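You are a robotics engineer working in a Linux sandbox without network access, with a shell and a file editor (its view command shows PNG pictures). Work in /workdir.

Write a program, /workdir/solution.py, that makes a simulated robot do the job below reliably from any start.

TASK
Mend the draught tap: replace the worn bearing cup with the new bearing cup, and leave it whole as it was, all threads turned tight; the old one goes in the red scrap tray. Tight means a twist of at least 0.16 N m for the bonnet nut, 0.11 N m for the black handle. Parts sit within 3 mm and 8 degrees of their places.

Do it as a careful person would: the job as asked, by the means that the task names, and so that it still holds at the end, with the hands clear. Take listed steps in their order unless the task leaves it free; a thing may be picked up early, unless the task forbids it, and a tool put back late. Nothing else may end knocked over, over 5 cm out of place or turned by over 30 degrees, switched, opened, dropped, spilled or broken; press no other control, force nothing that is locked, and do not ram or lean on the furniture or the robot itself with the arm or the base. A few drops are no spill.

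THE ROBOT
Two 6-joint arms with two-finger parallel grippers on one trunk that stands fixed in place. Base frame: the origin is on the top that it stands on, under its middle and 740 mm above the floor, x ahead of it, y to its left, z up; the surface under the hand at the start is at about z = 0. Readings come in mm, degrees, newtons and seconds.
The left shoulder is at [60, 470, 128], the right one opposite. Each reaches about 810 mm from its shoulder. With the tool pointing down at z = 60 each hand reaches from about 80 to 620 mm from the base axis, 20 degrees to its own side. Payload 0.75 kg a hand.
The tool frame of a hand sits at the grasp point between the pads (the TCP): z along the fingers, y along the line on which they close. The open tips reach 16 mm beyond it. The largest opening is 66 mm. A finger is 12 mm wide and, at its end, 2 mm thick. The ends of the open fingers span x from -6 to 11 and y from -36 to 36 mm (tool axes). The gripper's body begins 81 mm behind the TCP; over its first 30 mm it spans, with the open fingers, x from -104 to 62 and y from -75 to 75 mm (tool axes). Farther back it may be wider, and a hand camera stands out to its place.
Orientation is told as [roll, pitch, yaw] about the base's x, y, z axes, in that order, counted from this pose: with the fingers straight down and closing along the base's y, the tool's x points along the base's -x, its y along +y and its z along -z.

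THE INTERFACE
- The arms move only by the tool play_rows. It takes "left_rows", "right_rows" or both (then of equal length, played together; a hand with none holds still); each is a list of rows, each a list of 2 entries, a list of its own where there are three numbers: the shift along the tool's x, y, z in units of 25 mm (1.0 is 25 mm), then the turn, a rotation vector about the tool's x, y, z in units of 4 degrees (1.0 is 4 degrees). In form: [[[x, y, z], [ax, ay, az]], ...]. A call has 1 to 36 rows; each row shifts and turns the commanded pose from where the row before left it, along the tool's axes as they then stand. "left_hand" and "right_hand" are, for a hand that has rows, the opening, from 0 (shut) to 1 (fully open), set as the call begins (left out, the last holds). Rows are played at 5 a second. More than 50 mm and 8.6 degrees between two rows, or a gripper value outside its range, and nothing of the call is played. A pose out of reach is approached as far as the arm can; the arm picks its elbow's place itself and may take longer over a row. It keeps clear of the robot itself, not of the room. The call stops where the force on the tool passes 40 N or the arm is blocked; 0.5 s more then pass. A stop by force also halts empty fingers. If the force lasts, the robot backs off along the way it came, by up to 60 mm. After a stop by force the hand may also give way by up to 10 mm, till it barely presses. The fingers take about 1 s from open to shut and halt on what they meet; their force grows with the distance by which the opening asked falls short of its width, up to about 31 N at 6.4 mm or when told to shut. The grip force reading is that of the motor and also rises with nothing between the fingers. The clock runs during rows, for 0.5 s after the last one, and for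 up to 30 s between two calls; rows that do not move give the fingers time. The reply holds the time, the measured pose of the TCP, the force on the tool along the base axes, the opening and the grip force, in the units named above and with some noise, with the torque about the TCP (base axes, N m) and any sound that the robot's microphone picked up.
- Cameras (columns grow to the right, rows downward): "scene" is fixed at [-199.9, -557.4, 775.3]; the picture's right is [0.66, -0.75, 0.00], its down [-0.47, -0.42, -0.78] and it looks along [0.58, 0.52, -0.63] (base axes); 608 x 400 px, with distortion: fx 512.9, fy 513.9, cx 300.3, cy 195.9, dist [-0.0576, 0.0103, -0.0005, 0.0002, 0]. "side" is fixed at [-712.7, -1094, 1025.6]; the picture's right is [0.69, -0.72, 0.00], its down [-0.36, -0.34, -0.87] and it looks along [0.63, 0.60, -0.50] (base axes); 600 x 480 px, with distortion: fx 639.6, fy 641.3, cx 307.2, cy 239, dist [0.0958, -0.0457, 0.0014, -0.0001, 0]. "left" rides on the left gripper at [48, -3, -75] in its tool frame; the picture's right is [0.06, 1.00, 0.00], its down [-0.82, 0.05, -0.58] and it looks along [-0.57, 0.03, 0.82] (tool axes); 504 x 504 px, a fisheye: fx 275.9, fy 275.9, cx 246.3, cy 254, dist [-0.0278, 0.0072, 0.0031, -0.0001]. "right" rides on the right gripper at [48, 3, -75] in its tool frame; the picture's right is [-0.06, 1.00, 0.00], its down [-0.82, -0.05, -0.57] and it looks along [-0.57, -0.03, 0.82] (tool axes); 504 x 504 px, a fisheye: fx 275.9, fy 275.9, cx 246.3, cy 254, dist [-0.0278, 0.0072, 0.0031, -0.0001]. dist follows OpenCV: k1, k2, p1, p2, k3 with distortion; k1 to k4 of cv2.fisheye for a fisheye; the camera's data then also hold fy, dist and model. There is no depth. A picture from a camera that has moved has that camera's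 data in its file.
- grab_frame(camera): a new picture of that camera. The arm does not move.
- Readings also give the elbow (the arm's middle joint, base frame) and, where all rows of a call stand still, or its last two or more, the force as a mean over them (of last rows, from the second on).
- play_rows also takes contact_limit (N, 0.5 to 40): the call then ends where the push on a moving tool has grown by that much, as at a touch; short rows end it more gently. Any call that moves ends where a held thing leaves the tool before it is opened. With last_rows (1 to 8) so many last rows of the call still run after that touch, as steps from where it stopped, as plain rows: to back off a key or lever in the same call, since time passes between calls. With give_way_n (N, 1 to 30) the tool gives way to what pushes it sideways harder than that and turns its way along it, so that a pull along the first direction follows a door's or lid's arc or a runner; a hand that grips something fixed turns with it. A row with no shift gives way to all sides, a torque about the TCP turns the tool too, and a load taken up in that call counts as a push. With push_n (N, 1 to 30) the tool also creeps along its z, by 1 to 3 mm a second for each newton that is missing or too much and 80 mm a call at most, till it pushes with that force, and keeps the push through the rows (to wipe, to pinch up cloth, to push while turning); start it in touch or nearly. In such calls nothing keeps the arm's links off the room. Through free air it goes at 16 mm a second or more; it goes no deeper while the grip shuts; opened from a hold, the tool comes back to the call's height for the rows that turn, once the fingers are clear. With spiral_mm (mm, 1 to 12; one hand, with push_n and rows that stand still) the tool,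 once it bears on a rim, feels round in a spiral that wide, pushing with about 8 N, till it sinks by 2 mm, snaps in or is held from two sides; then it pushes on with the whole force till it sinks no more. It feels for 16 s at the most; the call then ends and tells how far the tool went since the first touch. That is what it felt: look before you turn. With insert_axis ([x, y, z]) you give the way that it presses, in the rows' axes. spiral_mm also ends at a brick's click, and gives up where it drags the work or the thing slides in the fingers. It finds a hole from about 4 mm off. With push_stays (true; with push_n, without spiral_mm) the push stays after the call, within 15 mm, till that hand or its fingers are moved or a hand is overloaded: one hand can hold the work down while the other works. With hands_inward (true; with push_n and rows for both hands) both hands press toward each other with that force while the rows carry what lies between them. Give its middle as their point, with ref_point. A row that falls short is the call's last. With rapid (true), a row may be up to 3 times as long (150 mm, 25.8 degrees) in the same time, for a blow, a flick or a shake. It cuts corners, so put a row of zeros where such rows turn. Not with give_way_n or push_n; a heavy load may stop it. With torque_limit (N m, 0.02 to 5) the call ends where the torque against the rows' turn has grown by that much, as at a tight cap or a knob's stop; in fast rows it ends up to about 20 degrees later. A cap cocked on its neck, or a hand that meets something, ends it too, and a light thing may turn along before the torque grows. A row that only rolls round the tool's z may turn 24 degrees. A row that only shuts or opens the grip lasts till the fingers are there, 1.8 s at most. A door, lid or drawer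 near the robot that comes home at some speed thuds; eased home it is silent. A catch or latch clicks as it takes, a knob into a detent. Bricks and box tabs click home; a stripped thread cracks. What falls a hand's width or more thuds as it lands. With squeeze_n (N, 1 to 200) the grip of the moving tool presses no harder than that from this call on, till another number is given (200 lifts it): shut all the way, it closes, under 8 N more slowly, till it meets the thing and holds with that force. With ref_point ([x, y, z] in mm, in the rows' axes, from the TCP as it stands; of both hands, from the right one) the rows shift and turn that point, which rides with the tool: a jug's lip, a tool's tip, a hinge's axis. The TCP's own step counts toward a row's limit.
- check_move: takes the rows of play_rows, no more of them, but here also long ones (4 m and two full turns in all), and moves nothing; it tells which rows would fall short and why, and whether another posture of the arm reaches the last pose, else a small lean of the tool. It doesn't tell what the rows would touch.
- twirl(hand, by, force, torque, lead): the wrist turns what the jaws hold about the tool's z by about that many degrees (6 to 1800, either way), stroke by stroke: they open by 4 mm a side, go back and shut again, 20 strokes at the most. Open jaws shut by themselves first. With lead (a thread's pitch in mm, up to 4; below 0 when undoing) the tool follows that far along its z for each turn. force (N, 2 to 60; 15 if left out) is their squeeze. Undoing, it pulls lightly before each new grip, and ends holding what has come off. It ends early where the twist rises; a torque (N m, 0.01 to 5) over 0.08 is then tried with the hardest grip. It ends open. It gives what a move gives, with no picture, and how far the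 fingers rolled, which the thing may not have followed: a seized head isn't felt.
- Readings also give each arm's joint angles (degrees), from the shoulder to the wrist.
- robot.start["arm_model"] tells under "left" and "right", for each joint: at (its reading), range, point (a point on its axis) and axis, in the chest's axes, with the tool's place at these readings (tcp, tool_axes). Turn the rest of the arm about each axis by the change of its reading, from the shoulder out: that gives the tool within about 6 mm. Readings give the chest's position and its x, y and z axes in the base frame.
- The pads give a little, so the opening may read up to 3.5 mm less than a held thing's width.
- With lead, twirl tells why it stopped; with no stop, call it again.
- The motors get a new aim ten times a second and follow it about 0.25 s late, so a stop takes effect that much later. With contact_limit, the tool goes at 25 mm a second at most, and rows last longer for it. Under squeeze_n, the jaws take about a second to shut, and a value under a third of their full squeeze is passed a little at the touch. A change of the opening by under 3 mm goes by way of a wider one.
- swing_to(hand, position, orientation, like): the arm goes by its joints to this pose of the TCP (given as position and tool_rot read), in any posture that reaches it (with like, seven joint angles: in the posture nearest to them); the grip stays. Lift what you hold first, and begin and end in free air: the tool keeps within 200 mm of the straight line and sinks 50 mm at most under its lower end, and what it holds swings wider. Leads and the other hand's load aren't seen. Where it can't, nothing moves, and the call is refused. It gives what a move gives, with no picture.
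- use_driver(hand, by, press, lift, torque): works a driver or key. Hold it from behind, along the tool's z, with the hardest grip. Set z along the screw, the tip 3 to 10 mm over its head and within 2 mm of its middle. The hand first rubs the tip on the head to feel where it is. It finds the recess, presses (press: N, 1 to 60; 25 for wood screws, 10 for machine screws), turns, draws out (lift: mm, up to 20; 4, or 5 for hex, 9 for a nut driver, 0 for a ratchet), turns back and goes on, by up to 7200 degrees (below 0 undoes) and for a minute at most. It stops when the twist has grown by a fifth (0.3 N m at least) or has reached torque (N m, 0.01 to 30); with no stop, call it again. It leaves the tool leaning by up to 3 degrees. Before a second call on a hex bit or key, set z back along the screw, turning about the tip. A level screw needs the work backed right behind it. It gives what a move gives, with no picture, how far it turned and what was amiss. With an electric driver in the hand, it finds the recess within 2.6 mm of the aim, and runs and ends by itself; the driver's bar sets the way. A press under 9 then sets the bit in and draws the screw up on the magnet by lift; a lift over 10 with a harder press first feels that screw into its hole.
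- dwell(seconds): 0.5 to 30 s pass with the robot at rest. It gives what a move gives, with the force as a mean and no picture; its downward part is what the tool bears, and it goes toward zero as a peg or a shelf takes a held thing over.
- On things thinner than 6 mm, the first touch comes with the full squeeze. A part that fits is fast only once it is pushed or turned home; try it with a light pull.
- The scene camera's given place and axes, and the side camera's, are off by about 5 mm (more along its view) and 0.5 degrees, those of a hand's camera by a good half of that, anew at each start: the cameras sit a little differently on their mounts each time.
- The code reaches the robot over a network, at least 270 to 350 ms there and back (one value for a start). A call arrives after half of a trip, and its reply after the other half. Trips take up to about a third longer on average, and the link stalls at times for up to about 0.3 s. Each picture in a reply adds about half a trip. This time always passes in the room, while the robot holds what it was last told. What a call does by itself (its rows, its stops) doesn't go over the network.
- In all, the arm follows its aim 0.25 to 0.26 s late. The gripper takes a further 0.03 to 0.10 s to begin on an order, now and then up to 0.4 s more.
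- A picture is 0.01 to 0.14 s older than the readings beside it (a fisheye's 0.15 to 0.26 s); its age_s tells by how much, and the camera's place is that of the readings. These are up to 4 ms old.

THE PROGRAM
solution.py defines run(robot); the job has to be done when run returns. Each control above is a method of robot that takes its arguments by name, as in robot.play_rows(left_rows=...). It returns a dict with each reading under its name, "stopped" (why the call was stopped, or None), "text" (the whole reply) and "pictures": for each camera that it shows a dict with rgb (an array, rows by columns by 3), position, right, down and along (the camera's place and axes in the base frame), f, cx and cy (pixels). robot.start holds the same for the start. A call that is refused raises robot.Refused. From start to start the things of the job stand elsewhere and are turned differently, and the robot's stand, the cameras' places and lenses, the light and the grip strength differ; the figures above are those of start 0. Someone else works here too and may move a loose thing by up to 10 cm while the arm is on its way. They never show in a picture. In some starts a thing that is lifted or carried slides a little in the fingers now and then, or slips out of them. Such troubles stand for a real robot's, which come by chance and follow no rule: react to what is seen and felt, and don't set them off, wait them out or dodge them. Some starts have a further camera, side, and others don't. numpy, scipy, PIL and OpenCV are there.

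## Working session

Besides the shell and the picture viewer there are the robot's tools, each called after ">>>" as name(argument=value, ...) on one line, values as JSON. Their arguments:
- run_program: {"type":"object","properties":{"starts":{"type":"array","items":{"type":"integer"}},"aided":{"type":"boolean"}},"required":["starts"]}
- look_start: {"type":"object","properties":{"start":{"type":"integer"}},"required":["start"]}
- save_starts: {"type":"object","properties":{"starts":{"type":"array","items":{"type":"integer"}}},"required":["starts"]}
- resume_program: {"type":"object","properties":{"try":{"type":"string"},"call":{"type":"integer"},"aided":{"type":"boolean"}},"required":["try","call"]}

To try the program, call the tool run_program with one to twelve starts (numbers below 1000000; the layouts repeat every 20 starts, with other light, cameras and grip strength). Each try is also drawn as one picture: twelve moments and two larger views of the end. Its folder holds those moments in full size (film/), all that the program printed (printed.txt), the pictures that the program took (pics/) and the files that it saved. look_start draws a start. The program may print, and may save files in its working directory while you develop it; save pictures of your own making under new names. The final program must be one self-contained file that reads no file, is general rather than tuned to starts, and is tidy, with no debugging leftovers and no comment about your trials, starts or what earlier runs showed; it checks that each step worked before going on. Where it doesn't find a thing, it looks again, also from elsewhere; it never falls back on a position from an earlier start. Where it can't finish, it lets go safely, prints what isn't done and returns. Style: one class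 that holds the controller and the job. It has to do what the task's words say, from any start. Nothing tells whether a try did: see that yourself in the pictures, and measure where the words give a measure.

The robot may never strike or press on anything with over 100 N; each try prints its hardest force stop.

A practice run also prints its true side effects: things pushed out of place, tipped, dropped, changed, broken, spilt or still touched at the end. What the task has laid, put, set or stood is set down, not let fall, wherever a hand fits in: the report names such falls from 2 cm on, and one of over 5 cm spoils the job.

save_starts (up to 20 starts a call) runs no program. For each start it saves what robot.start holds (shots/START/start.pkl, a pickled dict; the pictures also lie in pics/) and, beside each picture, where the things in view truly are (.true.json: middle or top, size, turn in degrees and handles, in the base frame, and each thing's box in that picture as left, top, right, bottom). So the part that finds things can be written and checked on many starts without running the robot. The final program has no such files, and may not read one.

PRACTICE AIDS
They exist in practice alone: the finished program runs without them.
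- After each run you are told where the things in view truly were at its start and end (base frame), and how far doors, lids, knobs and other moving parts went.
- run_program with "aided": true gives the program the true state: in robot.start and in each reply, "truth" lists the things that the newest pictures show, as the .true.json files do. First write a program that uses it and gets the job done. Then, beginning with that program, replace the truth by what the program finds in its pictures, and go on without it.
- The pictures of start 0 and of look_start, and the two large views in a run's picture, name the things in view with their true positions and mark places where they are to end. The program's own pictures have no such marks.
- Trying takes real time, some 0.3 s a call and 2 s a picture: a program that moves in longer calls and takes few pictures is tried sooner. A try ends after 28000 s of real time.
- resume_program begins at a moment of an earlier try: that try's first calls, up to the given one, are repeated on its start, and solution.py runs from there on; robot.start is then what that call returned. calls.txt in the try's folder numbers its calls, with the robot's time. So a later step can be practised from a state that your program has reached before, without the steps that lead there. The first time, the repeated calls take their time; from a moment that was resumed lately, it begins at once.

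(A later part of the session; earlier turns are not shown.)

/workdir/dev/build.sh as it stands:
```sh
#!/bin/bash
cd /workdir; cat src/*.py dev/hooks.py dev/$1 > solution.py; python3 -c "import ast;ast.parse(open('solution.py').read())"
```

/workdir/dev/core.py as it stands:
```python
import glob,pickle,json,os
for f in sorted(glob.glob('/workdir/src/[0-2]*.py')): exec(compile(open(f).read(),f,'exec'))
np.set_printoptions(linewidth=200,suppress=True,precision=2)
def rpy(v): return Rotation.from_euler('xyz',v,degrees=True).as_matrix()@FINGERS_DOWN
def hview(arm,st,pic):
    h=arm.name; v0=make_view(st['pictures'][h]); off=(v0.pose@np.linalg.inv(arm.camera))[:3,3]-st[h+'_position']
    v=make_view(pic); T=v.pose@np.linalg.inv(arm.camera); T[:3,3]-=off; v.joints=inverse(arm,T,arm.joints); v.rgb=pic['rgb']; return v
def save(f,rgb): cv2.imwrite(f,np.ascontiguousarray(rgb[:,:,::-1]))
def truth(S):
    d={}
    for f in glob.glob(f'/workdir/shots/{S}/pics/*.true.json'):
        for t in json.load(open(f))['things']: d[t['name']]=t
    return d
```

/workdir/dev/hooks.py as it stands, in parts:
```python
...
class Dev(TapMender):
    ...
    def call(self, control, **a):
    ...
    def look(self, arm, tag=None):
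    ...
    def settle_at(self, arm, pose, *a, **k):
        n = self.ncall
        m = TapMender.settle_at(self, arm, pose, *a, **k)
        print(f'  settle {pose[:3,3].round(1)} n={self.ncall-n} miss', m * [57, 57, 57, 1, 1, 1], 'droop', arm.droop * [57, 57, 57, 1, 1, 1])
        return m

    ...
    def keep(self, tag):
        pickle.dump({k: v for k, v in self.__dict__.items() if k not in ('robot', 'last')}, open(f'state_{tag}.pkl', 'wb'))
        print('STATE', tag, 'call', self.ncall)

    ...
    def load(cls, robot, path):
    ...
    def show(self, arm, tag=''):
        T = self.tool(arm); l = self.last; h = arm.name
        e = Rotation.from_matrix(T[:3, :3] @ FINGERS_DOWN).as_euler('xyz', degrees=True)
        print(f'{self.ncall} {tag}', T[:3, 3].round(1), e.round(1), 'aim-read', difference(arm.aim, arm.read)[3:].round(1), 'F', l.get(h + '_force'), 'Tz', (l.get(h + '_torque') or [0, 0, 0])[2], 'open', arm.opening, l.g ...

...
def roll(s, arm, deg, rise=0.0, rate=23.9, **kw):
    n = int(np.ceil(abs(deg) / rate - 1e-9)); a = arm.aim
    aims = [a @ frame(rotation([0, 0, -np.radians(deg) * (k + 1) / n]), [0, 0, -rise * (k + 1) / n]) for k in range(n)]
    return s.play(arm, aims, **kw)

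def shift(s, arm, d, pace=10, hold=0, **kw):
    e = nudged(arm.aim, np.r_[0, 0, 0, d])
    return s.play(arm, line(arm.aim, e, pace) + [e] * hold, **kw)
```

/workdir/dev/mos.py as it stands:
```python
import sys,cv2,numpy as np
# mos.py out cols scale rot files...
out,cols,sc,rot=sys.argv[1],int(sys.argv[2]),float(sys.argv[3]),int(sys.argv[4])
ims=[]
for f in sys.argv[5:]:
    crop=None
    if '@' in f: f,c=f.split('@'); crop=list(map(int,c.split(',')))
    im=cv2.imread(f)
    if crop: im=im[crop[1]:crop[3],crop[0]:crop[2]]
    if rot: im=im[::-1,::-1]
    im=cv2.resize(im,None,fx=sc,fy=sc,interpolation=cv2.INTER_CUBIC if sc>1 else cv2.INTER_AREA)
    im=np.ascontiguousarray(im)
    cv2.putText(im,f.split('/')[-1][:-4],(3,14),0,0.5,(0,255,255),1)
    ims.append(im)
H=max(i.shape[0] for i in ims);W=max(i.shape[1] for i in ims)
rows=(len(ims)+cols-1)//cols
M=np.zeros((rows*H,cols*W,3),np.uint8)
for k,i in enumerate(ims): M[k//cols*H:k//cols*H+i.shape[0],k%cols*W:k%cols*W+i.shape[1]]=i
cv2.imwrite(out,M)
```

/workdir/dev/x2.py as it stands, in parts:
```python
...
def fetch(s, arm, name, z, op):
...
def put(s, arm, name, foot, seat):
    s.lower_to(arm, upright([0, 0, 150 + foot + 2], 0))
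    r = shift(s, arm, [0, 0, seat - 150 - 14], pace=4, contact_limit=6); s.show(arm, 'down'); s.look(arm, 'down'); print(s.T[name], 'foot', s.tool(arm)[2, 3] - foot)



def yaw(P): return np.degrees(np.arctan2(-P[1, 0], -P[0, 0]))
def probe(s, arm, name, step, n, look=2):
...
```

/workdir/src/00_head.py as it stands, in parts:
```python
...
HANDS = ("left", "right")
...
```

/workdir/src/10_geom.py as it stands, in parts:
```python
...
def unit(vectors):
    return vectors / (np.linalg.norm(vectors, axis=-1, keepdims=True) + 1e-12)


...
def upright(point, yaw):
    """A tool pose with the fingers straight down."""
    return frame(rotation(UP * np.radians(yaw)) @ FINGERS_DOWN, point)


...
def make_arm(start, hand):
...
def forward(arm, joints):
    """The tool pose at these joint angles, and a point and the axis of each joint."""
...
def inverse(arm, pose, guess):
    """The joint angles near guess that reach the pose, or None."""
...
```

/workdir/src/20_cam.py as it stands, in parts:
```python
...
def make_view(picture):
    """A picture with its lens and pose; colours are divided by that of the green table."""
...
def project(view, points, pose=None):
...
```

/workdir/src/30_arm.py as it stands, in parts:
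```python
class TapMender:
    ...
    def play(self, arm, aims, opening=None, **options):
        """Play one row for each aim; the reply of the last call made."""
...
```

>>> resume_program(try="runs/013_start0", call=299, aided=true)

```text
start 0: the program ran to its end; ended at 737 s after 116 calls; force stops 0; side effects: tap bonnet is still touched; picture: runs/016_start0/film.png
truly, at the start (base frame, mm): new bearing cup middle [401.0, -24.0, 9.0], turned 54.0 degrees; brass collar middle [345.0, 70.0, 130.0], turned -90.0 degrees; bonnet nut middle [345.0, 70.0, 109.0], turned -90.0 degrees; black handle middle [345.0, 70.0, 174.0], turned -90.0 degrees; tap scrap top [208.0, -101.0, 4.0], turned 129.0 degrees; red scrap tray middle [208.0, -101.0, 14.0], turned 129.0 degrees; peg board middle [345.0, 320.0, 16.0], turned -90.0 degrees; leaflet middle [595.0, -271.0, 133.0], turned -100.0 degrees
truly, at the end (base frame, mm): ball lever middle [345.0, 70.0, 111.0], turned -90.0 degrees; new bearing cup middle [401.0, -24.0, 9.0], turned 54.0 degrees; friction washer middle [345.0, 70.0, 115.0], turned -87.0 degrees; brass collar middle [154.0, 169.0, 6.0], turned -90.0 degrees; bonnet nut middle [345.0, 70.0, 109.0], turned -100.0 degrees; black handle middle [158.0, 240.0, 38.0], turned 8.0 degrees; tap scrap top [208.0, -101.0, 4.0], turned 129.0 degrees; red scrap tray middle [208.0, -101.0, 14.0], turned 129.0 degrees; peg board middle [345.0, 320.0, 16.0], turned -90.0 degrees; leaflet middle [595.0, -271.0, 133.0], turned -100.0 degrees
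  -1.9] F [0.2, 0.2, 0.1] Tz 0.11 open 32.9 31.3 q6 -165
{'name': 'bonnet nut', 'centre': [345.0, 70.0, 112.0], 'size': [34.0, 34.0, 31.0], 'yaw': -113.0, 'tilt': 0, 'foot_top_z': [97.0, 128.0]}
310 roll [ -0.1   0.8 118.2] [  0.    0.  136.1] aim-read [ 0.9 -1.  -2.2] F [1.4, -1.2, 3.9] Tz 0.1 open 33.5 31.4 q6 -165
{'name': 'bonnet nut', 'centre': [345.0, 70.0, 111.0], 'size': [34.0, 34.0, 31.0], 'yaw': -83.0, 'tilt': 0, 'foot_top_z': [95.0, 126.0]}
315 roll [  0.5  -0.  116.8] [  0.1   0.4 136.3] aim-read [ 0.3 -0.3 -2.3] F [0.3, -0.7, -0.1] Tz 0.1 open 33.4 31.1 q6 -164
{'name': 'bonnet nut', 'centre': [345.0, 70.0, 109.0], 'size': [34.0, 34.0, 31.0], 'yaw': -51.0, 'tilt': 0, 'foot_top_z': [94.0, 125.0]}
320 roll [ -0.3  -0.3 116.2] [-0.3  0.1 35. ] aim-read [ 1.2 -0.1 -3.1] F [0.9, -0.6, 1.5] Tz 0.17 open 32.9 31.3 q6 94
STATE near call 320
aim 34.0 read 34.7 Tz 0.2 op 32.9  []
aim 30.0 read 30.7 Tz 0.26 op 32.9 -129.0 []
aim 26.0 read 26.8 Tz 0.27 op 32.9  []
aim 22.0 read 22.9 Tz 0.3 op 32.9 -137.0 []
aim 18.0 read 19.2 Tz 0.36 op 32.9  []
aim 14.0 read 15.0 Tz 0.33 op 32.9 -145.0 []
aim 10.0 read 11.4 Tz 0.55 op 33.0  []
aim 6.0 read 7.5 Tz 0.48 op 33.3 -145.0 []
aim 2.0 read 3.0 Tz 0.34 op 32.8  []
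aim -2.0 read -0.7 Tz 0.43 op 32.5 -145.0 []
aim -6.0 read -4.7 Tz 0.43 op 32.5  []
aim -10.0 read -8.8 Tz 0.59 op 32.4 -145.0 []
aim -14.0 read -13.4 Tz 0.31 op 31.1  []
aim -18.0 read -17.1 Tz 0.44 op 30.9 -145.0 []
aim -22.0 read -20.6 Tz 0.62 op 30.6  []
aim -26.0 read -24.0 Tz 0.9 op 31.1 -145.0 []
aim -30.0 read -29.4 Tz 0.34 op 30.4  []
aim -34.0 read -32.8 Tz 0.53 op 29.8 -145.0 []
aim -38.0 read -36.1 Tz 0.88 op 29.4  []
aim -42.0 read -40.7 Tz 0.47 op 28.4 -145.0 []
aim -46.0 read -44.9 Tz 0.48 op 27.3  []
aim -50.0 read -48.8 Tz 0.4 op 26.2 -145.0 []
aim -47.0 read -47.6 Tz -0.29 op 26.2  []
aim -44.0 read -44.8 Tz -0.32 op 26.2 -141.0 []
aim -41.0 read -41.7 Tz -0.29 op 26.0  []
aim -38.0 read -38.6 Tz -0.22 op 26.0 -135.0 []
aim -35.0 read -35.7 Tz -0.18 op 26.0  []
aim -32.0 read -32.5 Tz -0.14 op 26.0 -129.0 []
aim -29.0 read -29.6 Tz -0.11 op 26.0  []
aim -26.0 read -26.5 Tz -0.05 op 25.9 -124.0 []
aim -23.0 read -23.5 Tz 0.01 op 25.9  []
aim -20.0 read -20.4 Tz 0.06 op 25.9 -117.0 []
aim -17.0 read -17.7 Tz 0.06 op 25.9  []
aim -14.0 read -14.7 Tz 0.02 op 25.9 -112.0 []
aim -11.0 read -11.7 Tz 0.1 op 25.9  []
aim -8.0 read -8.6 Tz 0.09 op 25.9 -106.0 []
aim -5.0 read -5.9 Tz 0.05 op 25.9  []
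aim -2.0 read -2.7 Tz 0.06 op 25.9 -100.0 []
```

```bash
cd /workdir && python3 - <<'EOF'
s=open('dev/x2.py').read()
s=s[:s.index('def run')]+'''
def run_down(s, arm, name, op, first=False):
    for st in range(8):
        if st or not first:
            s.play(arm, [arm.aim], opening=op)
            roll(s, arm, 165 - np.degrees(arm.joints[5]))
            s.play(arm, [arm.aim], opening=0)
        n = 165 + np.degrees(arm.joints[5])
        r = roll(s, arm, -n, rise=-1.5 * n / 360, rate=12, torque_limit=0.08); s.show(arm, 'roll')
        s.call('grab_frame', camera=arm.name); print(s.T[name])
        if r['stopped']: break
    if np.degrees(arm.joints[5]) < -80:
        s.play(arm, [arm.aim], opening=op); roll(s, arm, 100); s.play(arm, [arm.aim], opening=0)

def run(robot):
    s = Dev.load(robot, '/workdir/runs/013_start0/state_st2.pkl'); arm = s.work; h = arm.name
    s.play(arm, [arm.aim], opening=50)
    s.settle_at(arm, upright([0, 0, 120], 105))
    run_down(s, arm, 'bonnet nut', 45)
    probe(s, arm, "bonnet nut", -4, 8)
    s.play(arm, [arm.aim], opening=50); shift(s, arm, [0, 0, 70]); roll(s, arm, -yaw(arm.aim) if np.degrees(arm.joints[5]) > -120 else -yaw(arm.aim) + 360)
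    z = fetch(s, arm, 'brass collar', 19, 45)
    put(s, arm, 'brass collar', z, 124)
    s.play(arm, [arm.aim], opening=45); s.look(arm, 'let'); print(s.T['brass collar'])
    z = fetch(s, arm, 'black handle', 62, 50)
    s.keep('handle')
    put(s, arm, 'black handle', z, 143)
    s.keep('handle_on')
    shift(s, arm, [0, 0, -3])
    run_down(s, arm, 'black handle', 36, True)
    s.keep('handle_near')
    probe(s, arm, "black handle", -4, 20)
'''
open('dev/x2.py','w').write(s)
EOF
dev/build.sh x2.py
```

```text
(no output)
```

>>> resume_program(try="runs/013_start0", call=299, aided=true)

```text
start 0: the program ran to its end; ended at 920 s after 167 calls; force stops 0; side effects: tap handle is still touched; picture: runs/017_start0/film.png
truly, at the start (base frame, mm): new bearing cup middle [401.0, -24.0, 9.0], turned 54.0 degrees; brass collar middle [345.0, 70.0, 130.0], turned -90.0 degrees; bonnet nut middle [345.0, 70.0, 109.0], turned -90.0 degrees; black handle middle [345.0, 70.0, 174.0], turned -90.0 degrees; tap scrap top [208.0, -101.0, 4.0], turned 129.0 degrees; red scrap tray middle [208.0, -101.0, 14.0], turned 129.0 degrees; peg board middle [345.0, 320.0, 16.0], turned -90.0 degrees; leaflet middle [595.0, -271.0, 133.0], turned -100.0 degrees
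truly, at the end (base frame, mm): ball lever middle [345.0, 70.0, 112.0], turned -109.0 degrees; new bearing cup middle [401.0, -24.0, 9.0], turned 54.0 degrees; brass collar middle [345.0, 71.0, 130.0], turned -94.0 degrees; bonnet nut middle [345.0, 70.0, 109.0], turned -145.0 degrees; black handle middle [345.0, 70.0, 175.0], turned -12.0 degrees; tap scrap top [208.0, -101.0, 4.0], turned 129.0 degrees; red scrap tray middle [208.0, -101.0, 14.0], turned 129.0 degrees; peg board middle [345.0, 320.0, 16.0], turned -90.0 degrees; leaflet middle [595.0, -271.0, 133.0], turned -100.0 degrees
': 0.08} | left joints allow a turn about the tool's z of: [10.0, -340.0]
400 roll [ -1.6   1.7 201.3] [ -0.2   0.4 136.4] aim-read [ 0.2  0.4 -1.5] F [0.0, 0.5, 0.6] Tz 0.08 open 22.4 30.9 q6 -164
{'name': 'black handle', 'centre': [345.0, 70.0, 178.0], 'size': [26.0, 26.0, 75.0], 'yaw': 177.0, 'tilt': 0, 'foot_top_z': [141.0, 216.0]}
  [405 t=840.7] play_rows {'torque_limit': 0.08} | left joints allow a turn about the tool's z of: [10.0, -340.0]
405 roll [ -1.2   1.5 200.8] [ -0.2   0.5 136.1] aim-read [-0.2  0.5 -2.4] F [0.4, 0.3, -0.1] Tz 0.1 open 22.4 31.0 q6 -164
{'name': 'black handle', 'centre': [345.0, 70.0, 177.0], 'size': [26.0, 26.0, 75.0], 'yaw': -149.0, 'tilt': 0, 'foot_top_z': [139.0, 214.0]}
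  [410 t=856.2] play_rows {'torque_limit': 0.08} | left joints allow a turn about the tool's z of: [10.0, -340.0]
410 roll [ -0.6   1.7 200.5] [ -0.2   0.4 136.3] aim-read [-0.8  0.3 -3.4] F [1.9, -3.1, -0.3] Tz 0.07 open 22.7 30.6 q6 -164
{'name': 'black handle', 'centre': [345.0, 70.0, 176.0], 'size': [26.0, 26.0, 75.0], 'yaw': -116.0, 'tilt': 0, 'foot_top_z': [138.0, 213.0]}
  [415 t=869.0] play_rows {'torque_limit': 0.08} | left joints allow a turn about the tool's z of: [90.0, -250.0] stopped in row 22 (left hand): the torque grew by the amount asked; the commanded pose is now the measured one
415 roll [ -1.2   1.7 199.9] [   0.3    0.2 -136.7] aim-read [0. 0. 0.] F [-0.3, -0.1, 0.6] Tz -0.02 open 22.5 30.9 q6 -77
{'name': 'black handle', 'centre': [345.0, 72.0, 175.0], 'size': [26.0, 26.0, 75.0], 'yaw': 6.0, 'tilt': 1, 'foot_top_z': [137.0, 212.0]}
STATE handle_near call 416
aim -136.5 read -135.5 Tz 0.22 op 22.5  []
aim -140.5 read -139.7 Tz 0.24 op 22.5 -1.0 []
aim -144.5 read -143.5 Tz 0.27 op 22.5  []
aim -148.5 read -147.5 Tz 0.31 op 22.5 -9.0 []
aim -152.5 read -151.3 Tz 0.34 op 22.6  []
aim -156.5 read -155.3 Tz 0.38 op 22.6 -12.0 []
aim -160.5 read -159.1 Tz 0.52 op 22.6  []
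aim -164.5 read -163.2 Tz 0.49 op 22.7 -15.0 []
aim -168.5 read -167.0 Tz 0.43 op 22.7  []
aim -172.5 read -171.5 Tz 0.33 op 22.2 -10.0 []
aim -176.5 read -175.2 Tz 0.37 op 22.2  []
aim 179.5 read -178.9 Tz 0.4 op 22.2 -13.0 []
aim 175.5 read 177.0 Tz 0.45 op 22.2  []
aim 171.6 read 172.8 Tz 0.42 op 22.9 -13.0 []
aim 167.6 read 168.8 Tz 0.33 op 22.8  []
aim 163.5 read 164.6 Tz 0.36 op 22.5 -11.0 []
aim 159.5 read 160.8 Tz 0.4 op 22.2  []
aim 155.5 read 156.9 Tz 0.43 op 22.5 -13.0 []
aim 151.5 read 152.9 Tz 0.51 op 22.5  []
aim 147.5 read 148.8 Tz 0.39 op 22.6 -13.0 []
```

```bash
cd /workdir && cd $(ls -d runs/* | tail -1); cat printed.txt | cut -c1-230 | head -52
```

```text
DIVERGED left [-1.7 -1.9 50.5]
  settle [  0.   0. 120.] n=4 miss [-0.32 -0.14 -0.09  0.13  0.26 -0.38] droop [-0.4  -0.27 -0.31  0.29 -0.77 -0.19]
  [308 t=627.9] play_rows {'torque_limit': 0.08} | left joints allow a turn about the tool's z of: [10.0, -340.0]
308 roll [  0.9  -0.5 119.1] [  0.    0.1 136.3] aim-read [-0.7 -0.6 -0.3] F [0.2, 1.1, 0.5] Tz 0.12 open 32.7 30.7 q6 -164
{'name': 'bonnet nut', 'centre': [345.0, 70.0, 112.0], 'size': [34.0, 34.0, 31.0], 'yaw': -113.0, 'tilt': 0, 'foot_top_z': [97.0, 128.0]}
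  [313 t=643.8] play_rows {'torque_limit': 0.08} | left joints allow a turn about the tool's z of: [10.0, -340.0]
313 roll [  0.8  -0.3 118.4] [ -0.1   0.1 136.2] aim-read [-0.5 -0.8 -0.9] F [3.0, -3.3, 0.1] Tz 0.07 open 32.9 31.5 q6 -164
{'name': 'bonnet nut', 'centre': [345.0, 70.0, 111.0], 'size': [34.0, 34.0, 31.0], 'yaw': -82.0, 'tilt': 0, 'foot_top_z': [95.0, 126.0]}
  [318 t=661.8] play_rows {'torque_limit': 0.08} | left joints allow a turn about the tool's z of: [10.0, -340.0]
318 roll [  0.4  -0.  117.8] [ -0.1   0.  136.5] aim-read [-0.1 -1.1 -1.7] F [3.2, -2.7, 0.1] Tz 0.06 open 33.4 30.0 q6 -164
{'name': 'bonnet nut', 'centre': [345.0, 70.0, 109.0], 'size': [34.0, 34.0, 31.0], 'yaw': -50.0, 'tilt': 0, 'foot_top_z': [94.0, 125.0]}
  [323 t=671.4] play_rows {'torque_limit': 0.08} | left joints allow a turn about the tool's z of: [250.0, -90.0] stopped in row 8 (left hand): the torque grew by the amount asked; the commanded pose is now the measured one
323 roll [ -0.    0.  118.9] [ 0.  -0.2 21.5] aim-read [0. 0. 0.] F [0.1, 0.5, 0.5] Tz -0.29 open 33.2 30.3 q6 81
{'name': 'bonnet nut', 'centre': [345.0, 70.0, 109.0], 'size': [34.0, 34.0, 31.0], 'yaw': -133.0, 'tilt': 0, 'foot_top_z': [93.0, 124.0]}
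aim 21.7 read 23.8 Tz 0.31 op 33.2  []
aim 17.7 read 19.8 Tz 0.36 op 33.2 -140.0 []
aim 13.7 read 15.5 Tz 0.34 op 33.2  []
aim 9.7 read 12.0 Tz 0.48 op 32.8 -145.0 []
aim 5.7 read 8.0 Tz 0.49 op 33.0  []
aim 1.7 read 3.6 Tz 0.27 op 33.1 -145.0 []
aim -2.3 read -0.4 Tz 0.4 op 32.8  []
aim -6.3 read -4.0 Tz 0.51 op 32.8 -145.0 []
  settle [-191.   99.   39.] n=4 miss [ 0.01  0.09  0.18  0.48 -0.04  0.31] droop [ 0.2   0.52 -1.12  1.33  3.48 -0.16]
  lower [-191.   99.   19.] miss [ 0.51  0.02  0.09  1.04  0.31 -1.57] drag [ 0.38  0.13 -0.07 -2.09  3.15 -3.41]
358 shut [-191.5   99.4   19.8] [-0.2  0.  -0.2] aim-read [-0.2  6.2 -4.3] F [-0.1, 0.0, 3.5] Tz -0.01 open 19.5 31.3 q6 78
{'name': 'brass collar', 'centre': [323.0, 71.0, 183.0], 'size': [20.0, 20.0, 12.0], 'yaw': -88.0, 'tilt': 0, 'foot_top_z': [177.0, 189.0]} [-23.03   2.5  196.12]
  settle [  0.    0.  192.6] n=4 miss [ 0.16  0.04 -0.08 -0.46  1.25 -1.11] droop [-0.39 -0.3  -1.23 -0.52 -0.33  2.19]
  lower [  0.    0.  172.6] miss [ 0.07 -0.07 -0.08  0.63 -0.57 -1.01] drag [ 0.28  0.05 -0.12 -0.68  1.53  2.58]
  [368 t=748.4] play_rows {'contact_limit': 6} | left joints allow a turn about the tool's z of: [230.0, -110.0] stopped in row 10 (left hand): the force on the tool changed by as much as was asked; the commanded pose now lies on 
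368 down [ -1.4   1.8 144.7] [-0.4 -0.1  0.1] aim-read [0. 0. 0.] F [-1.3, 1.9, -0.8] Tz 0.03 open 19.5 30.5 q6 59
{'name': 'brass collar', 'centre': [344.0, 72.0, 130.0], 'size': [20.0, 20.0, 12.0], 'yaw': -89.0, 'tilt': 0, 'foot_top_z': [124.0, 136.0]} foot 124.1598822875842
{'name': 'brass collar', 'centre': [344.0, 72.0, 130.0], 'size': [20.0, 20.0, 12.0], 'yaw': -89.0, 'tilt': 0, 'foot_top_z': [124.0, 136.0]}
  settle [-187.  170.   82.] n=4 miss [ 0.    0.06 -0.22 -0.02  0.16  0.28] droop [-0.    0.6   0.17 -1.39 -1.48  0.1 ]
  lower [-187.  170.   62.] miss [ 0.3   0.18  0.09 -0.06  0.8  -1.5 ] drag [ 0.46  0.16 -0.1  -0.81  2.53 -3.37]
382 shut [-187.   169.8   61.8] [ 0.1 -0.1 -0.1] aim-read [-2.2  1.3 -3.1] F [0.6, -1.3, 6.5] Tz -0.01 open 22.8 31.1 q6 73
{'name': 'black handle', 'centre': [321.0, 70.0, 215.0], 'size': [26.0, 26.0, 75.0], 'yaw': 8.0, 'tilt': 1, 'foot_top_z': [177.0, 253.0]} [-24.92   0.81 238.7 ]
STATE handle call 384
  settle [  0.    0.  235.5] n=4 miss [ 0.17 -0.06 -0.   -0.22 -0.53 -0.81] droop [-0.59 -0.22  0.35  0.23  0.22  2.55]
  lower [  0.    0.  215.5] miss [-0.52 -0.21 -0.11 -0.64 -0.63  1.28] drag [ 0.12 -0.   -0.1  -2.7   1.44  3.51]
  [392 t=802.8] play_rows {'contact_limit': 6} | left joints allow a turn about the tool's z of: [230.0, -110.0] stopped in row 6 (left hand): the force on the tool changed by as much as was asked; the commanded pose now lies on t
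392 down [ -1.5   2.2 205.1] [-0.3 -0.3 -0. ] aim-read [0. 0. 0.] F [-2.8, 4.8, -5.3] Tz -0.02 open 22.8 30.6 q6 59
{'name': 'black handle', 'centre': [344.0, 72.0, 180.0], 'size': [26.0, 26.0, 75.0], 'yaw': 8.0, 'tilt': 1, 'foot_top_z': [143.0, 218.0]} foot 141.6466675471648
STATE handle_on call 393
  [395 t=809.9] play_rows {'torque_limit': 0.08} | left joints allow a turn about the tool's z of: [10.0, -340.0]
395 roll [ -1.2   1.4 204. ] [ -0.    0.8 136.1] aim-read [-0.3  0.8 -2.9] F [-0.2, 0.2, -0.9] Tz 0.05 open 22.8 30.5 q6 -164
{'name': 'black handle', 'centre': [343.0, 72.0, 179.0], 'size': [26.0, 26.0, 75.0], 'yaw': 144.0, 'tilt': 2, 'foot_top_z': [141.0, 217.0]}
  [400 t=825.0] play_rows {'torque_limit': 0.08} | left joints allow a turn about the tool's z of: [10.0, -340.0]
400 roll [ -1.6   1.7 201.3] [ -0.2   0.4 136.4] aim-read [ 0.2  0.4 -1.5] F [0.0, 0.5, 0.6] Tz 0.08 open 22.4 30.9 q6 -164
{'name': 'black handle', 'centre': [345.0, 70.0, 178.0], 'size': [26.0, 26.0, 75.0], 'yaw': 177.0, 'tilt': 0, 'foot_top_z': [141.0, 216.0]}
  [405 t=840.7] play_rows {'torque_limit': 0.08} | left joints allow a turn about the tool's z of: [10.0, -340.0]
405 roll [ -1.2   1.5 200.8] [ -0.2   0.5 136.1] aim-read [-0.2  0.5 -2.4] F [0.4, 0.3, -0.1] Tz 0.1 open 22.4 31.0 q6 -164
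{'name': 'black handle', 'centre': [345.0, 70.0, 177.0], 'size': [26.0, 26.0, 75.0], 'yaw': -149.0, 'tilt': 0, 'foot_top_z': [139.0, 214.0]}
```

```bash
cd /workdir && python3 - <<'EOF'
s=open('dev/x2.py').read()
s=s[:s.index('def run(')]+'''
def tr(s, arm):
    o = {}
    for cam in (arm.name, 'scene'):
        r = s.call('grab_frame', camera=cam)
        o.update({t['name']: (t['centre'], t['yaw'], t['tilt']) for t in r['truth'] if t['name'] in ('ball lever', 'black handle', 'brass collar')})
    print(o)

def run(robot):
    s = Dev.load(robot, '/workdir/runs/017_start0/state_handle_near.pkl'); arm = s.work; h = arm.name
    tr(s, arm)
    probe(s, arm, "black handle", -4, 3, 1); tr(s, arm)
    s.play(arm, [arm.aim], opening=40); tr(s, arm)
    s.play(arm, [arm.aim], opening=0)
    probe(s, arm, "black handle", 3, 16); tr(s, arm)
    probe(s, arm, "black handle", -4, 18); tr(s, arm)
    s.play(arm, [arm.aim], opening=40); tr(s, arm)
'''
open('dev/x2.py','w').write(s)
EOF
dev/build.sh x2.py
```

```text
(no output)
```

>>> resume_program(try="runs/017_start0", call=416, aided=true)

```text
start 0: the program ran to its end; ended at 978 s after 109 calls; force stops 0; side effects: tap collar on the floor; picture: runs/018_start0/film.png
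truly, at the start (base frame, mm): new bearing cup middle [401.0, -24.0, 9.0], turned 54.0 degrees; brass collar middle [345.0, 70.0, 130.0], turned -90.0 degrees; bonnet nut middle [345.0, 70.0, 109.0], turned -90.0 degrees; black handle middle [345.0, 70.0, 174.0], turned -90.0 degrees; tap scrap top [208.0, -101.0, 4.0], turned 129.0 degrees; red scrap tray middle [208.0, -101.0, 14.0], turned 129.0 degrees; peg board middle [345.0, 320.0, 16.0], turned -90.0 degrees; leaflet middle [595.0, -271.0, 133.0], turned -100.0 degrees
truly, at the end (base frame, mm): ball lever middle [345.0, 70.0, 111.0], turned -90.0 degrees; new bearing cup middle [401.0, -24.0, 9.0], turned 54.0 degrees; brass collar middle [159.0, 1821.0, -729.0], turned 164.0 degrees; bonnet nut middle [345.0, 70.0, 109.0], turned -145.0 degrees; black handle middle [158.0, 240.0, 38.0], turned 10.0 degrees; tap scrap top [208.0, -101.0, 4.0], turned 129.0 degrees; red scrap tray middle [208.0, -101.0, 14.0], turned 129.0 degrees; peg board middle [345.0, 320.0, 16.0], turned -90.0 degrees; leaflet middle [595.0, -271.0, 133.0], turned -100.0 degrees
 -1.7 21.5]
{'ball lever': ([345.0, 70.0, 111.0], -90.0, 0), 'brass collar': ([159.0, 1821.0, -729.0], 164.0, 90), 'black handle': ([158.0, 240.0, 38.0], 10.0, 0)}
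aim 138.7 read 138.6 Tz 0.05 op 0.1 10.0 []
aim 134.7 read 134.6 Tz 0.08 op 0.1 10.0 []
aim 130.7 read 131.6 Tz 0.28 op 0.1 10.0 []
{'ball lever': ([345.0, 70.0, 111.0], -90.0, 0), 'brass collar': ([159.0, 1821.0, -729.0], 164.0, 90), 'black handle': ([158.0, 240.0, 38.0], 10.0, 0)}
{'ball lever': ([345.0, 70.0, 111.0], -90.0, 0), 'brass collar': ([159.0, 1821.0, -729.0], 164.0, 90), 'black handle': ([158.0, 240.0, 38.0], 10.0, 0)}
aim 133.7 read 132.7 Tz -0.06 op 0.0  []
aim 136.7 read 135.7 Tz -0.06 op 0.0 10.0 []
aim 139.7 read 138.8 Tz -0.08 op 0.0  []
aim 142.7 read 141.7 Tz -0.06 op 0.0 10.0 []
aim 145.7 read 144.7 Tz -0.06 op 0.0  []
aim 148.7 read 147.8 Tz -0.06 op 0.0 10.0 []
aim 151.7 read 150.9 Tz -0.03 op 0.0  []
aim 154.7 read 153.8 Tz -0.02 op 0.0 10.0 []
aim 157.7 read 156.8 Tz -0.08 op 0.0  []
aim 160.7 read 159.9 Tz -0.03 op 0.0 10.0 []
aim 163.7 read 162.8 Tz -0.05 op 0.0  []
aim 166.7 read 165.7 Tz -0.09 op 0.0 10.0 []
aim 169.7 read 169.0 Tz -0.12 op 0.0  []
aim 172.7 read 171.7 Tz -0.03 op 0.0 10.0 []
aim 175.7 read 175.2 Tz -0.05 op 0.0  []
aim 178.7 read 177.8 Tz -0.07 op 0.0 10.0 []
{'ball lever': ([345.0, 70.0, 111.0], -90.0, 0), 'brass collar': ([159.0, 1821.0, -729.0], 164.0, 90), 'black handle': ([158.0, 240.0, 38.0], 10.0, 0)}
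aim 174.7 read 174.7 Tz 0.11 op 0.0  []
aim 170.7 read 170.8 Tz 0.04 op 0.0 10.0 []
aim 166.7 read 166.6 Tz 0.06 op 0.0  []
aim 162.7 read 162.6 Tz 0.04 op 0.0 10.0 []
aim 158.7 read 158.8 Tz 0.06 op 0.0  []
aim 154.7 read 154.9 Tz 0.03 op 0.0 10.0 []
aim 150.7 read 150.7 Tz 0.08 op 0.0  []
aim 146.7 read 146.8 Tz 0.06 op 0.0 10.0 []
aim 142.7 read 142.7 Tz 0.06 op 0.0  []
aim 138.7 read 138.7 Tz 0.07 op 0.0 10.0 []
aim 134.7 read 134.6 Tz 0.06 op 0.0  []
aim 130.7 read 131.6 Tz 0.26 op 0.0 10.0 []
aim 126.7 read 131.6 Tz 0.45 op 0.0  []
aim 122.7 read 131.6 Tz 0.43 op 0.0 10.0 []
aim 118.7 read 131.5 Tz 0.47 op 0.0  []
aim 114.7 read 131.3 Tz 0.48 op 0.0 10.0 []
aim 110.7 read 131.1 Tz 0.45 op 0.0  []
aim 106.7 read 131.1 Tz 0.42 op 0.0 10.0 []
{'ball lever': ([345.0, 70.0, 111.0], -90.0, 0), 'brass collar': ([159.0, 1821.0, -729.0], 164.0, 90), 'black handle': ([158.0, 240.0, 38.0], 10.0, 0)}
{'ball lever': ([345.0, 70.0, 111.0], -90.0, 0), 'brass collar': ([159.0, 1821.0, -729.0], 164.0, 90), 'black handle': ([158.0, 240.0, 38.0], 10.0, 0)}
```

```bash
cd /workdir && cd $(ls -d runs/* | tail -1); cat printed.txt | cut -c1-230 | head -12
```

```text
DIVERGED left [-0.6 -1.7 21.5]
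{'ball lever': ([345.0, 70.0, 111.0], -90.0, 0), 'brass collar': ([159.0, 1821.0, -729.0], 164.0, 90), 'black handle': ([158.0, 240.0, 38.0], 10.0, 0)}
aim 138.7 read 138.6 Tz 0.05 op 0.1 10.0 []
aim 134.7 read 134.6 Tz 0.08 op 0.1 10.0 []
aim 130.7 read 131.6 Tz 0.28 op 0.1 10.0 []
{'ball lever': ([345.0, 70.0, 111.0], -90.0, 0), 'brass collar': ([159.0, 1821.0, -729.0], 164.0, 90), 'black handle': ([158.0, 240.0, 38.0], 10.0, 0)}
{'ball lever': ([345.0, 70.0, 111.0], -90.0, 0), 'brass collar': ([159.0, 1821.0, -729.0], 164.0, 90), 'black handle': ([158.0, 240.0, 38.0], 10.0, 0)}
aim 133.7 read 132.7 Tz -0.06 op 0.0  []
aim 136.7 read 135.7 Tz -0.06 op 0.0 10.0 []
aim 139.7 read 138.8 Tz -0.08 op 0.0  []
aim 142.7 read 141.7 Tz -0.06 op 0.0 10.0 []
aim 145.7 read 144.7 Tz -0.06 op 0.0  []
```

```bash
cd /workdir/runs; ls 017_start0/v*.png 013_start0/v*.png 009_start0/v*.png | xargs -n1 basename | tr '\n' ' '; python3 ../dev/mos.py ../dev/a.png 3 3.6 1 012_start0/v220_held.png@182,150,322,290 011_start0/v199_up.png@182,150,322,290 017_start0/v360_held.png@182,150,322,290 009_start0/v092_over.png@182,150,322,290 011_start0/v182_over.png@182,150,322,290 013_start0/v274_held.png@182,150,322,290
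```

```text
v086_shut.png v088_pull.png v090_up.png v092_over.png v094_down.png v097_left.png v102_nut.png v107_nut.png v111_st.png v118_st.png v125_st.png v132_st.png v264_above.png v271_around.png v274_held.png v281_down.png v286_x.png v291_x.png v296_x.png v301_x.png v349_above.png v357_around.png v360_held.png v369_down.png v371_let.png v373_above.png v381_around.png v384_held.png v393_down.png 
```

View /workdir/dev/a.png

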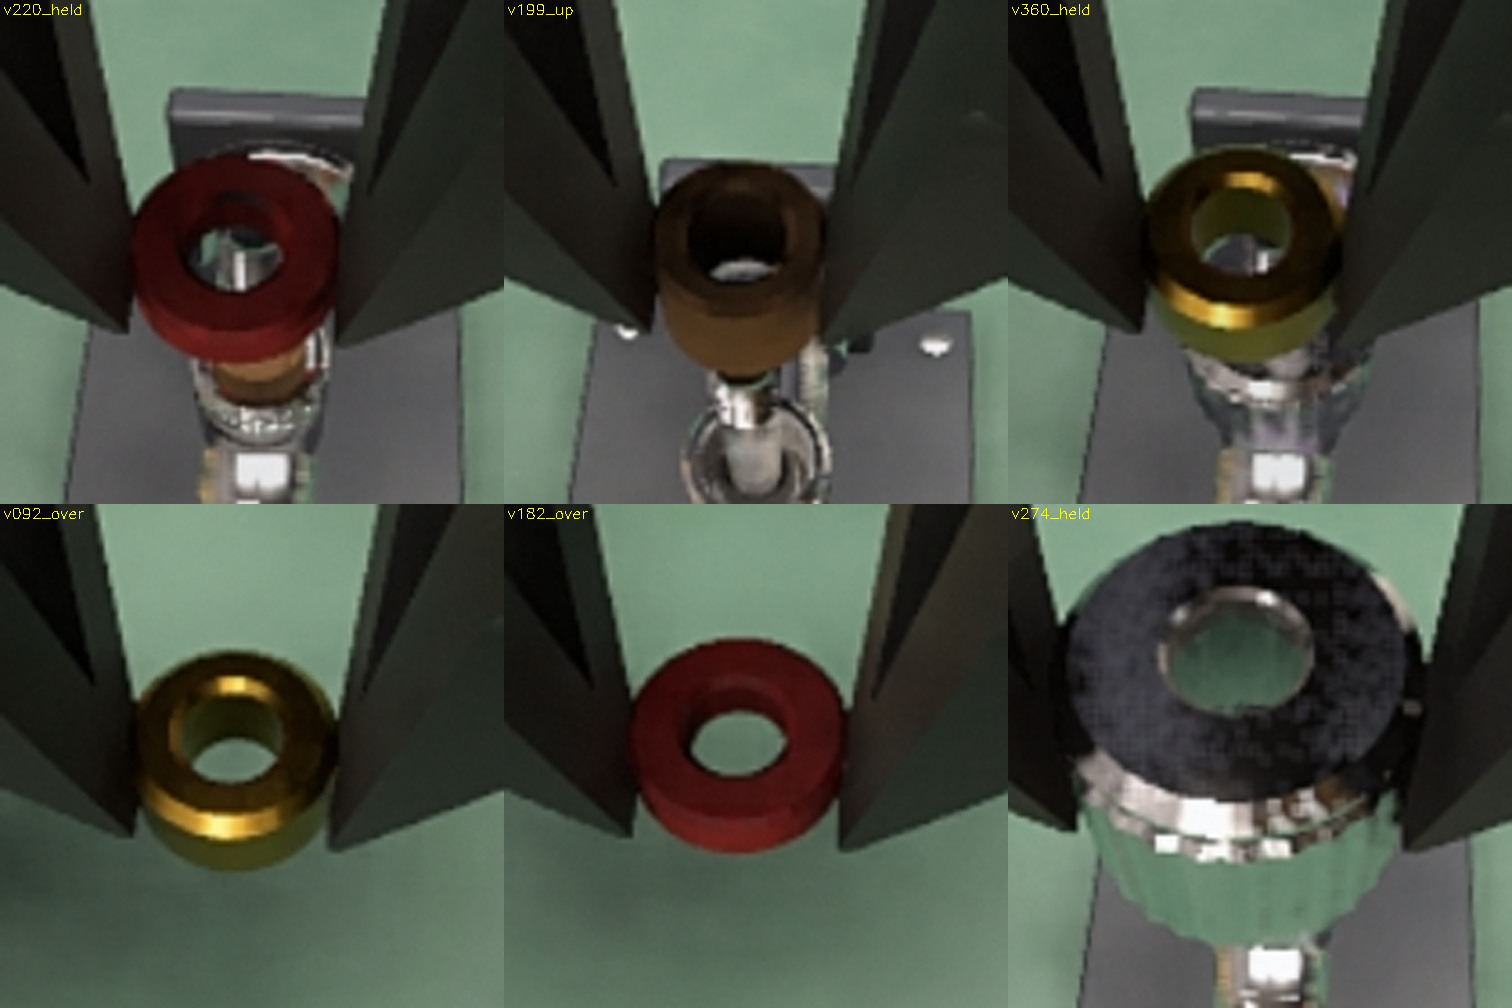

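```bash
cd /workdir/dev && cat > q1.py <<'EOF'
from core import *
st=pickle.load(open('../shots/0/start.pkl','rb'))
for h in HANDS:
    a=make_arm(st,h); print(np.degrees(a.limits).round(0).tolist()); T,P,A=forward(a,a.joints); print(P,A,T[:3,3],sep='\n')
    print(np.linalg.norm(P[2]-P[1]),np.linalg.norm(P[4]-P[2]),np.linalg.norm(T[:3,3]-P[4]))
a=make_arm(st,'left')
for r,z in ((533,180),(533,200),(533,210),(533,215),(491,280),(450,300),(590,25),(596,25),(300,25),(250,25),(250,300),(350,300)):
    d=unit(np.array([285,-450,0.])); q=inverse(a,upright(np.array([60,470,z])+r*d,-55),a.joints); print(r,z,q is not None and np.degrees(q))
for S in range(20):
    T=truth(S); L=T['leaflet']; c=np.array(L['centre'][:2]); y=np.radians(L['yaw']); u=np.array([np.cos(y),np.sin(y)]); n=np.array([-u[1],u[0]])
    o=[]
    for k in ('new bearing cup','red scrap tray','black handle'):
        p=np.array(T[k]['centre'][:2])-c; o.append((round(p@u),round(-p@n-96)))
    s2=pickle.load(open(f'../shots/{S}/start.pkl','rb'))
    print(S,L['centre'],L['yaw'],o,s2['chest position'],s2['left_position'],s2['right_position'])
EOF
python3 q1.py
```

```text
[[-175.0, 175.0], [-104.0, 70.0], [2.0, 178.0], [-175.0, 175.0], [-105.0, 126.0], [-175.0, 175.0]]
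[[ 60.1  469.9   80.  ]
 [ 60.1  469.9  128.  ]
 [102.47 420.87 427.  ]
 [229.35 273.79 474.67]
 [292.8  200.36 498.5 ]
 [291.42 201.86 393.8 ]]
[[ 0.    0.   -1.  ]
 [ 0.76  0.65  0.  ]
 [ 0.76  0.65  0.  ]
 [-0.63  0.74 -0.24]
 [ 0.76  0.65 -0.  ]
 [ 0.01 -0.01  1.  ]]
[290.35 203.25 298.8 ]
305.9407785830454 299.9406107877405 199.73670168284752
[[-175.0, 175.0], [-104.0, 70.0], [2.0, 178.0], [-175.0, 175.0], [-105.0, 126.0], [-175.0, 175.0]]
[[  60.1  -470.1    80.  ]
 [  60.1  -470.1   128.  ]
 [ 143.84 -320.32  381.24]
 [ 233.84 -159.23  458.37]
 [ 278.83  -78.64  496.99]
 [ 277.47  -80.71  392.29]]
[[ 0.    0.    1.  ]
 [-0.87  0.49  0.  ]
 [-0.87  0.49 -0.  ]
 [ 0.45  0.81  0.39]
 [-0.87  0.49  0.  ]
 [-0.01 -0.02 -1.  ]]
[276.42 -82.48 297.29]
305.9030401941112 300.0506290580225 199.7513204095746
533 180 [ 57.65  40.22  38.02  -0.   101.8    2.61]
533 200 [ 57.65  42.71  29.49  -0.   107.85   2.61]
533 210 [ 57.65  45.19  22.77  -0.   112.09   2.61]
533 215 [ 57.65  47.72  16.81  -0.   115.51   2.61]
491 280 [ 57.66  38.59  20.44  -0.   121.02   2.61]
450 300 [ 57.66  23.79  42.38  -0.   113.88   2.61]
590 25 [57.65 60.18 29.96 -0.   89.9   2.61]
596 25 [57.65 64.76 20.9  -0.   94.38  2.61]
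300 25 [ 57.66   3.16 128.55  -0.    48.33   2.62]
250 25 [ 57.66  -4.99 138.73  -0.    46.31   2.62]
250 300 [ 57.66 -19.13  95.88  -0.   103.29   2.62]
350 300 [ 57.66  -0.18  76.39  -0.   103.84   2.62]
0 [595.0, -271.0, 133.0] -100.0 [(-210, 138), (-100, 315), (-292, 209)] [0.1, -0.1, 128.0] [290.3, 203.7, 298.7] [276.5, -82.4, 297.4]
1 [549.0, -196.0, 133.0] -89.0 [(-70, 95), (69, 199), (-221, 204)] [-0.0, 0.1, 127.9] [284.7, 53.7, 296.9] [260.9, -123.6, 298.0]
2 [605.0, -188.0, 133.0] -108.0 [(-42, 141), (55, 262), (-165, 231)] [0.1, 0.0, 127.9] [304.9, 179.3, 298.2] [281.1, -63.1, 297.2]
3 [519.0, -348.0, 133.0] -91.0 [(-114, 115), (-25, 68), (-315, 84)] [-0.2, -0.2, 127.9] [396.7, 468.4, 290.8] [297.7, -189.8, 299.0]
4 [603.0, -216.0, 133.0] -99.0 [(44, 170), (-122, 154), (-242, 204)] [-0.0, -0.1, 128.1] [295.5, 196.1, 299.1] [276.3, -81.8, 297.7]
5 [560.0, -202.0, 133.0] -88.0 [(-81, 320), (-21, 188), (-183, 213)] [0.0, -0.2, 128.2] [281.2, 69.0, 297.0] [294.9, -195.4, 321.2]
6 [597.0, -78.0, 133.0] -77.0 [(-57, 112), (84, 172), (-201, 116)] [0.1, 0.0, 128.1] [312.5, 166.0, 297.6] [278.1, -75.3, 297.1]
7 [607.0, -235.0, 133.0] -80.0 [(-166, 252), (-191, 147), (-346, 109)] [-0.1, 0.0, 127.8] [305.8, 178.7, 298.2] [281.7, -60.6, 296.8]
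8 [559.0, -90.0, 133.0] -91.0 [(-52, 50), (134, 106), (-156, 121)] [-0.1, -0.0, 128.1] [259.9, 127.6, 297.8] [265.2, -113.1, 298.2]
9 [507.0, -341.0, 133.0] -101.0 [(-52, 231), (27, 155), (-255, 221)] [0.1, -0.1, 127.9] [300.1, 470.1, 324.1] [289.7, -203.9, 320.6]
10 [623.0, -92.0, 133.0] -92.0 [(69, 280), (137, 167), (-152, 187)] [0.1, 0.0, 128.1] [267.6, 109.8, 298.2] [272.6, -92.0, 297.3]
11 [574.0, -218.0, 133.0] -95.0 [(-44, 106), (-147, 271), (-217, 153)] [0.1, -0.1, 127.9] [266.7, 112.6, 297.5] [260.8, -123.8, 298.2]
12 [474.0, -260.0, 133.0] -106.0 [(-71, 158), (103, 153), (-158, 188)] [0.0, 0.1, 128.1] [300.1, 471.1, 324.1] [290.7, -202.9, 298.7]
13 [628.0, -177.0, 133.0] -92.0 [(-297, 235), (56, 186), (-187, 194)] [-0.1, -0.1, 128.1] [274.8, 90.6, 297.6] [259.8, -126.6, 298.0]
14 [595.0, -99.0, 133.0] -92.0 [(-251, 160), (14, 268), (-160, 160)] [-0.0, -0.1, 128.2] [293.3, 199.1, 298.5] [276.7, -77.5, 297.4]
15 [528.0, -318.0, 133.0] -82.0 [(-396, 47), (-227, 180), (-311, 45)] [-0.0, 0.1, 128.0] [279.9, 73.2, 297.1] [310.0, -170.6, 298.3]
16 [617.0, -103.0, 133.0] -93.0 [(-135, 49), (-49, 105), (-159, 185)] [0.0, -0.0, 128.1] [285.9, 209.9, 298.9] [273.6, -91.9, 297.5]
17 [635.0, -124.0, 133.0] -99.0 [(15, 256), (-12, 137), (-146, 221)] [-0.0, 0.1, 128.0] [306.3, 177.2, 298.7] [279.4, -69.6, 296.7]
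18 [478.0, -273.0, 133.0] -84.0 [(-391, -118), (-173, 153), (-355, 0)] [-0.1, 0.1, 127.9] [308.7, 173.8, 298.1] [278.6, -73.6, 296.9]
19 [625.0, -90.0, 133.0] -92.0 [(8, 119), (18, 252), (-150, 189)] [-0.1, 0.0, 127.9] [298.9, 190.2, 298.6] [280.0, -66.4, 297.1]
```

```bash
cd /workdir/dev && cat >> core.py <<'EOF'
def lv(f):
    """load a dev view"""
    f=f if f.startswith('/') else '/workdir/runs/'+f
    f=f[:-4] if f.endswith(('.png','.pkl')) else f
    d=pickle.load(open(f+'.pkl','rb')); rgb=cv2.imread(f+'.png')[:,:,::-1]
    v=make_view(dict(d['pic'],rgb=rgb)); v.pose=d['pose']; v.tool=d['tool']; v.rgb=rgb; v.opening=d['opening']; v.name=f.split('/')[-2][:3]+'/'+f.split('/')[-1]
    v.truth={t['name']:t for t in (d['truth'] or [])}; v.d=d
    return v
def overlay(v,centre,half,curves=(),pts=(),size=500,gamma=0.7):
    c=np.round(centre).astype(int); S=size/(2*half)
    M=np.array([[S,0,-(c[0]-half)*S],[0,S,-(c[1]-half)*S]],float)
    im=cv2.warpAffine((255*(v.rgb/255.)**gamma).astype(np.uint8),M,(size,size),flags=cv2.INTER_CUBIC)
    for cv_ in curves:
        p=(cv_-(c-half))*S
        for q in p: cv2.circle(im,tuple(np.round(q).astype(int).tolist()),1,(0,255,255),-1)
    for ps in pts:
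        for q in (ps-(c-half))*S: cv2.circle(im,tuple(np.round(q).astype(int).tolist()),1,(255,0,255),-1)
    im=np.ascontiguousarray(im[::-1,::-1]); cv2.putText(im,v.name,(3,14),0,0.5,(255,255,0),1); return im
def sheet(ims,cols=3,f='/workdir/dev/a.png'):
    ims=list(ims)
    while len(ims)%cols: ims.append(ims[0]*0)
    save(f,np.vstack([np.hstack(ims[i:i+cols]) for i in range(0,len(ims),cols)]))
EOF
cat > q2.py <<'EOF'
from core import *
a=np.linspace(0,2*np.pi,36,endpoint=False)
def rings(v,p,rs): return [project(v,np.c_[r*np.cos(a),r*np.sin(a),z+0*a]+p) for r,z in rs]
ims=[]
H=[(11,75),(13,66),(12.3,60),(11.9,56),(9,18),(10.5,18),(10.5,0)]
for f,p,rs,half in (('017_start0/v381_around',[-187,170,0],H,70),('017_start0/v373_above',[-187,170,0],H,45),('012_start0/v217_around',[-106,108.5,0],[(11,7.5),(11,0),(5.75,7.5)],45),
   ('017_start0/v357_around',[-191,99,0],[(8.8,12),(10,10.8),(10,0),(5.25,12)],45),('013_start0/v271_around',[-88,73,0],[(14.3,31),(16.3,29),(17,0),(6,31)],70),('010_start0/v150_bare',[0,0,0],[(4.2,150),(4.75,149.4),(11,119)],45)):
    v=lv(f); ims.append(overlay(v,project(v,np.add(p,[0,0,rs[0][1]*(0.55 if rs[0][1]<100 else .93)])),half,rings(v,p,rs)))
sheet(ims)
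EOF
python3 q2.py
```

```text
(no output)
```

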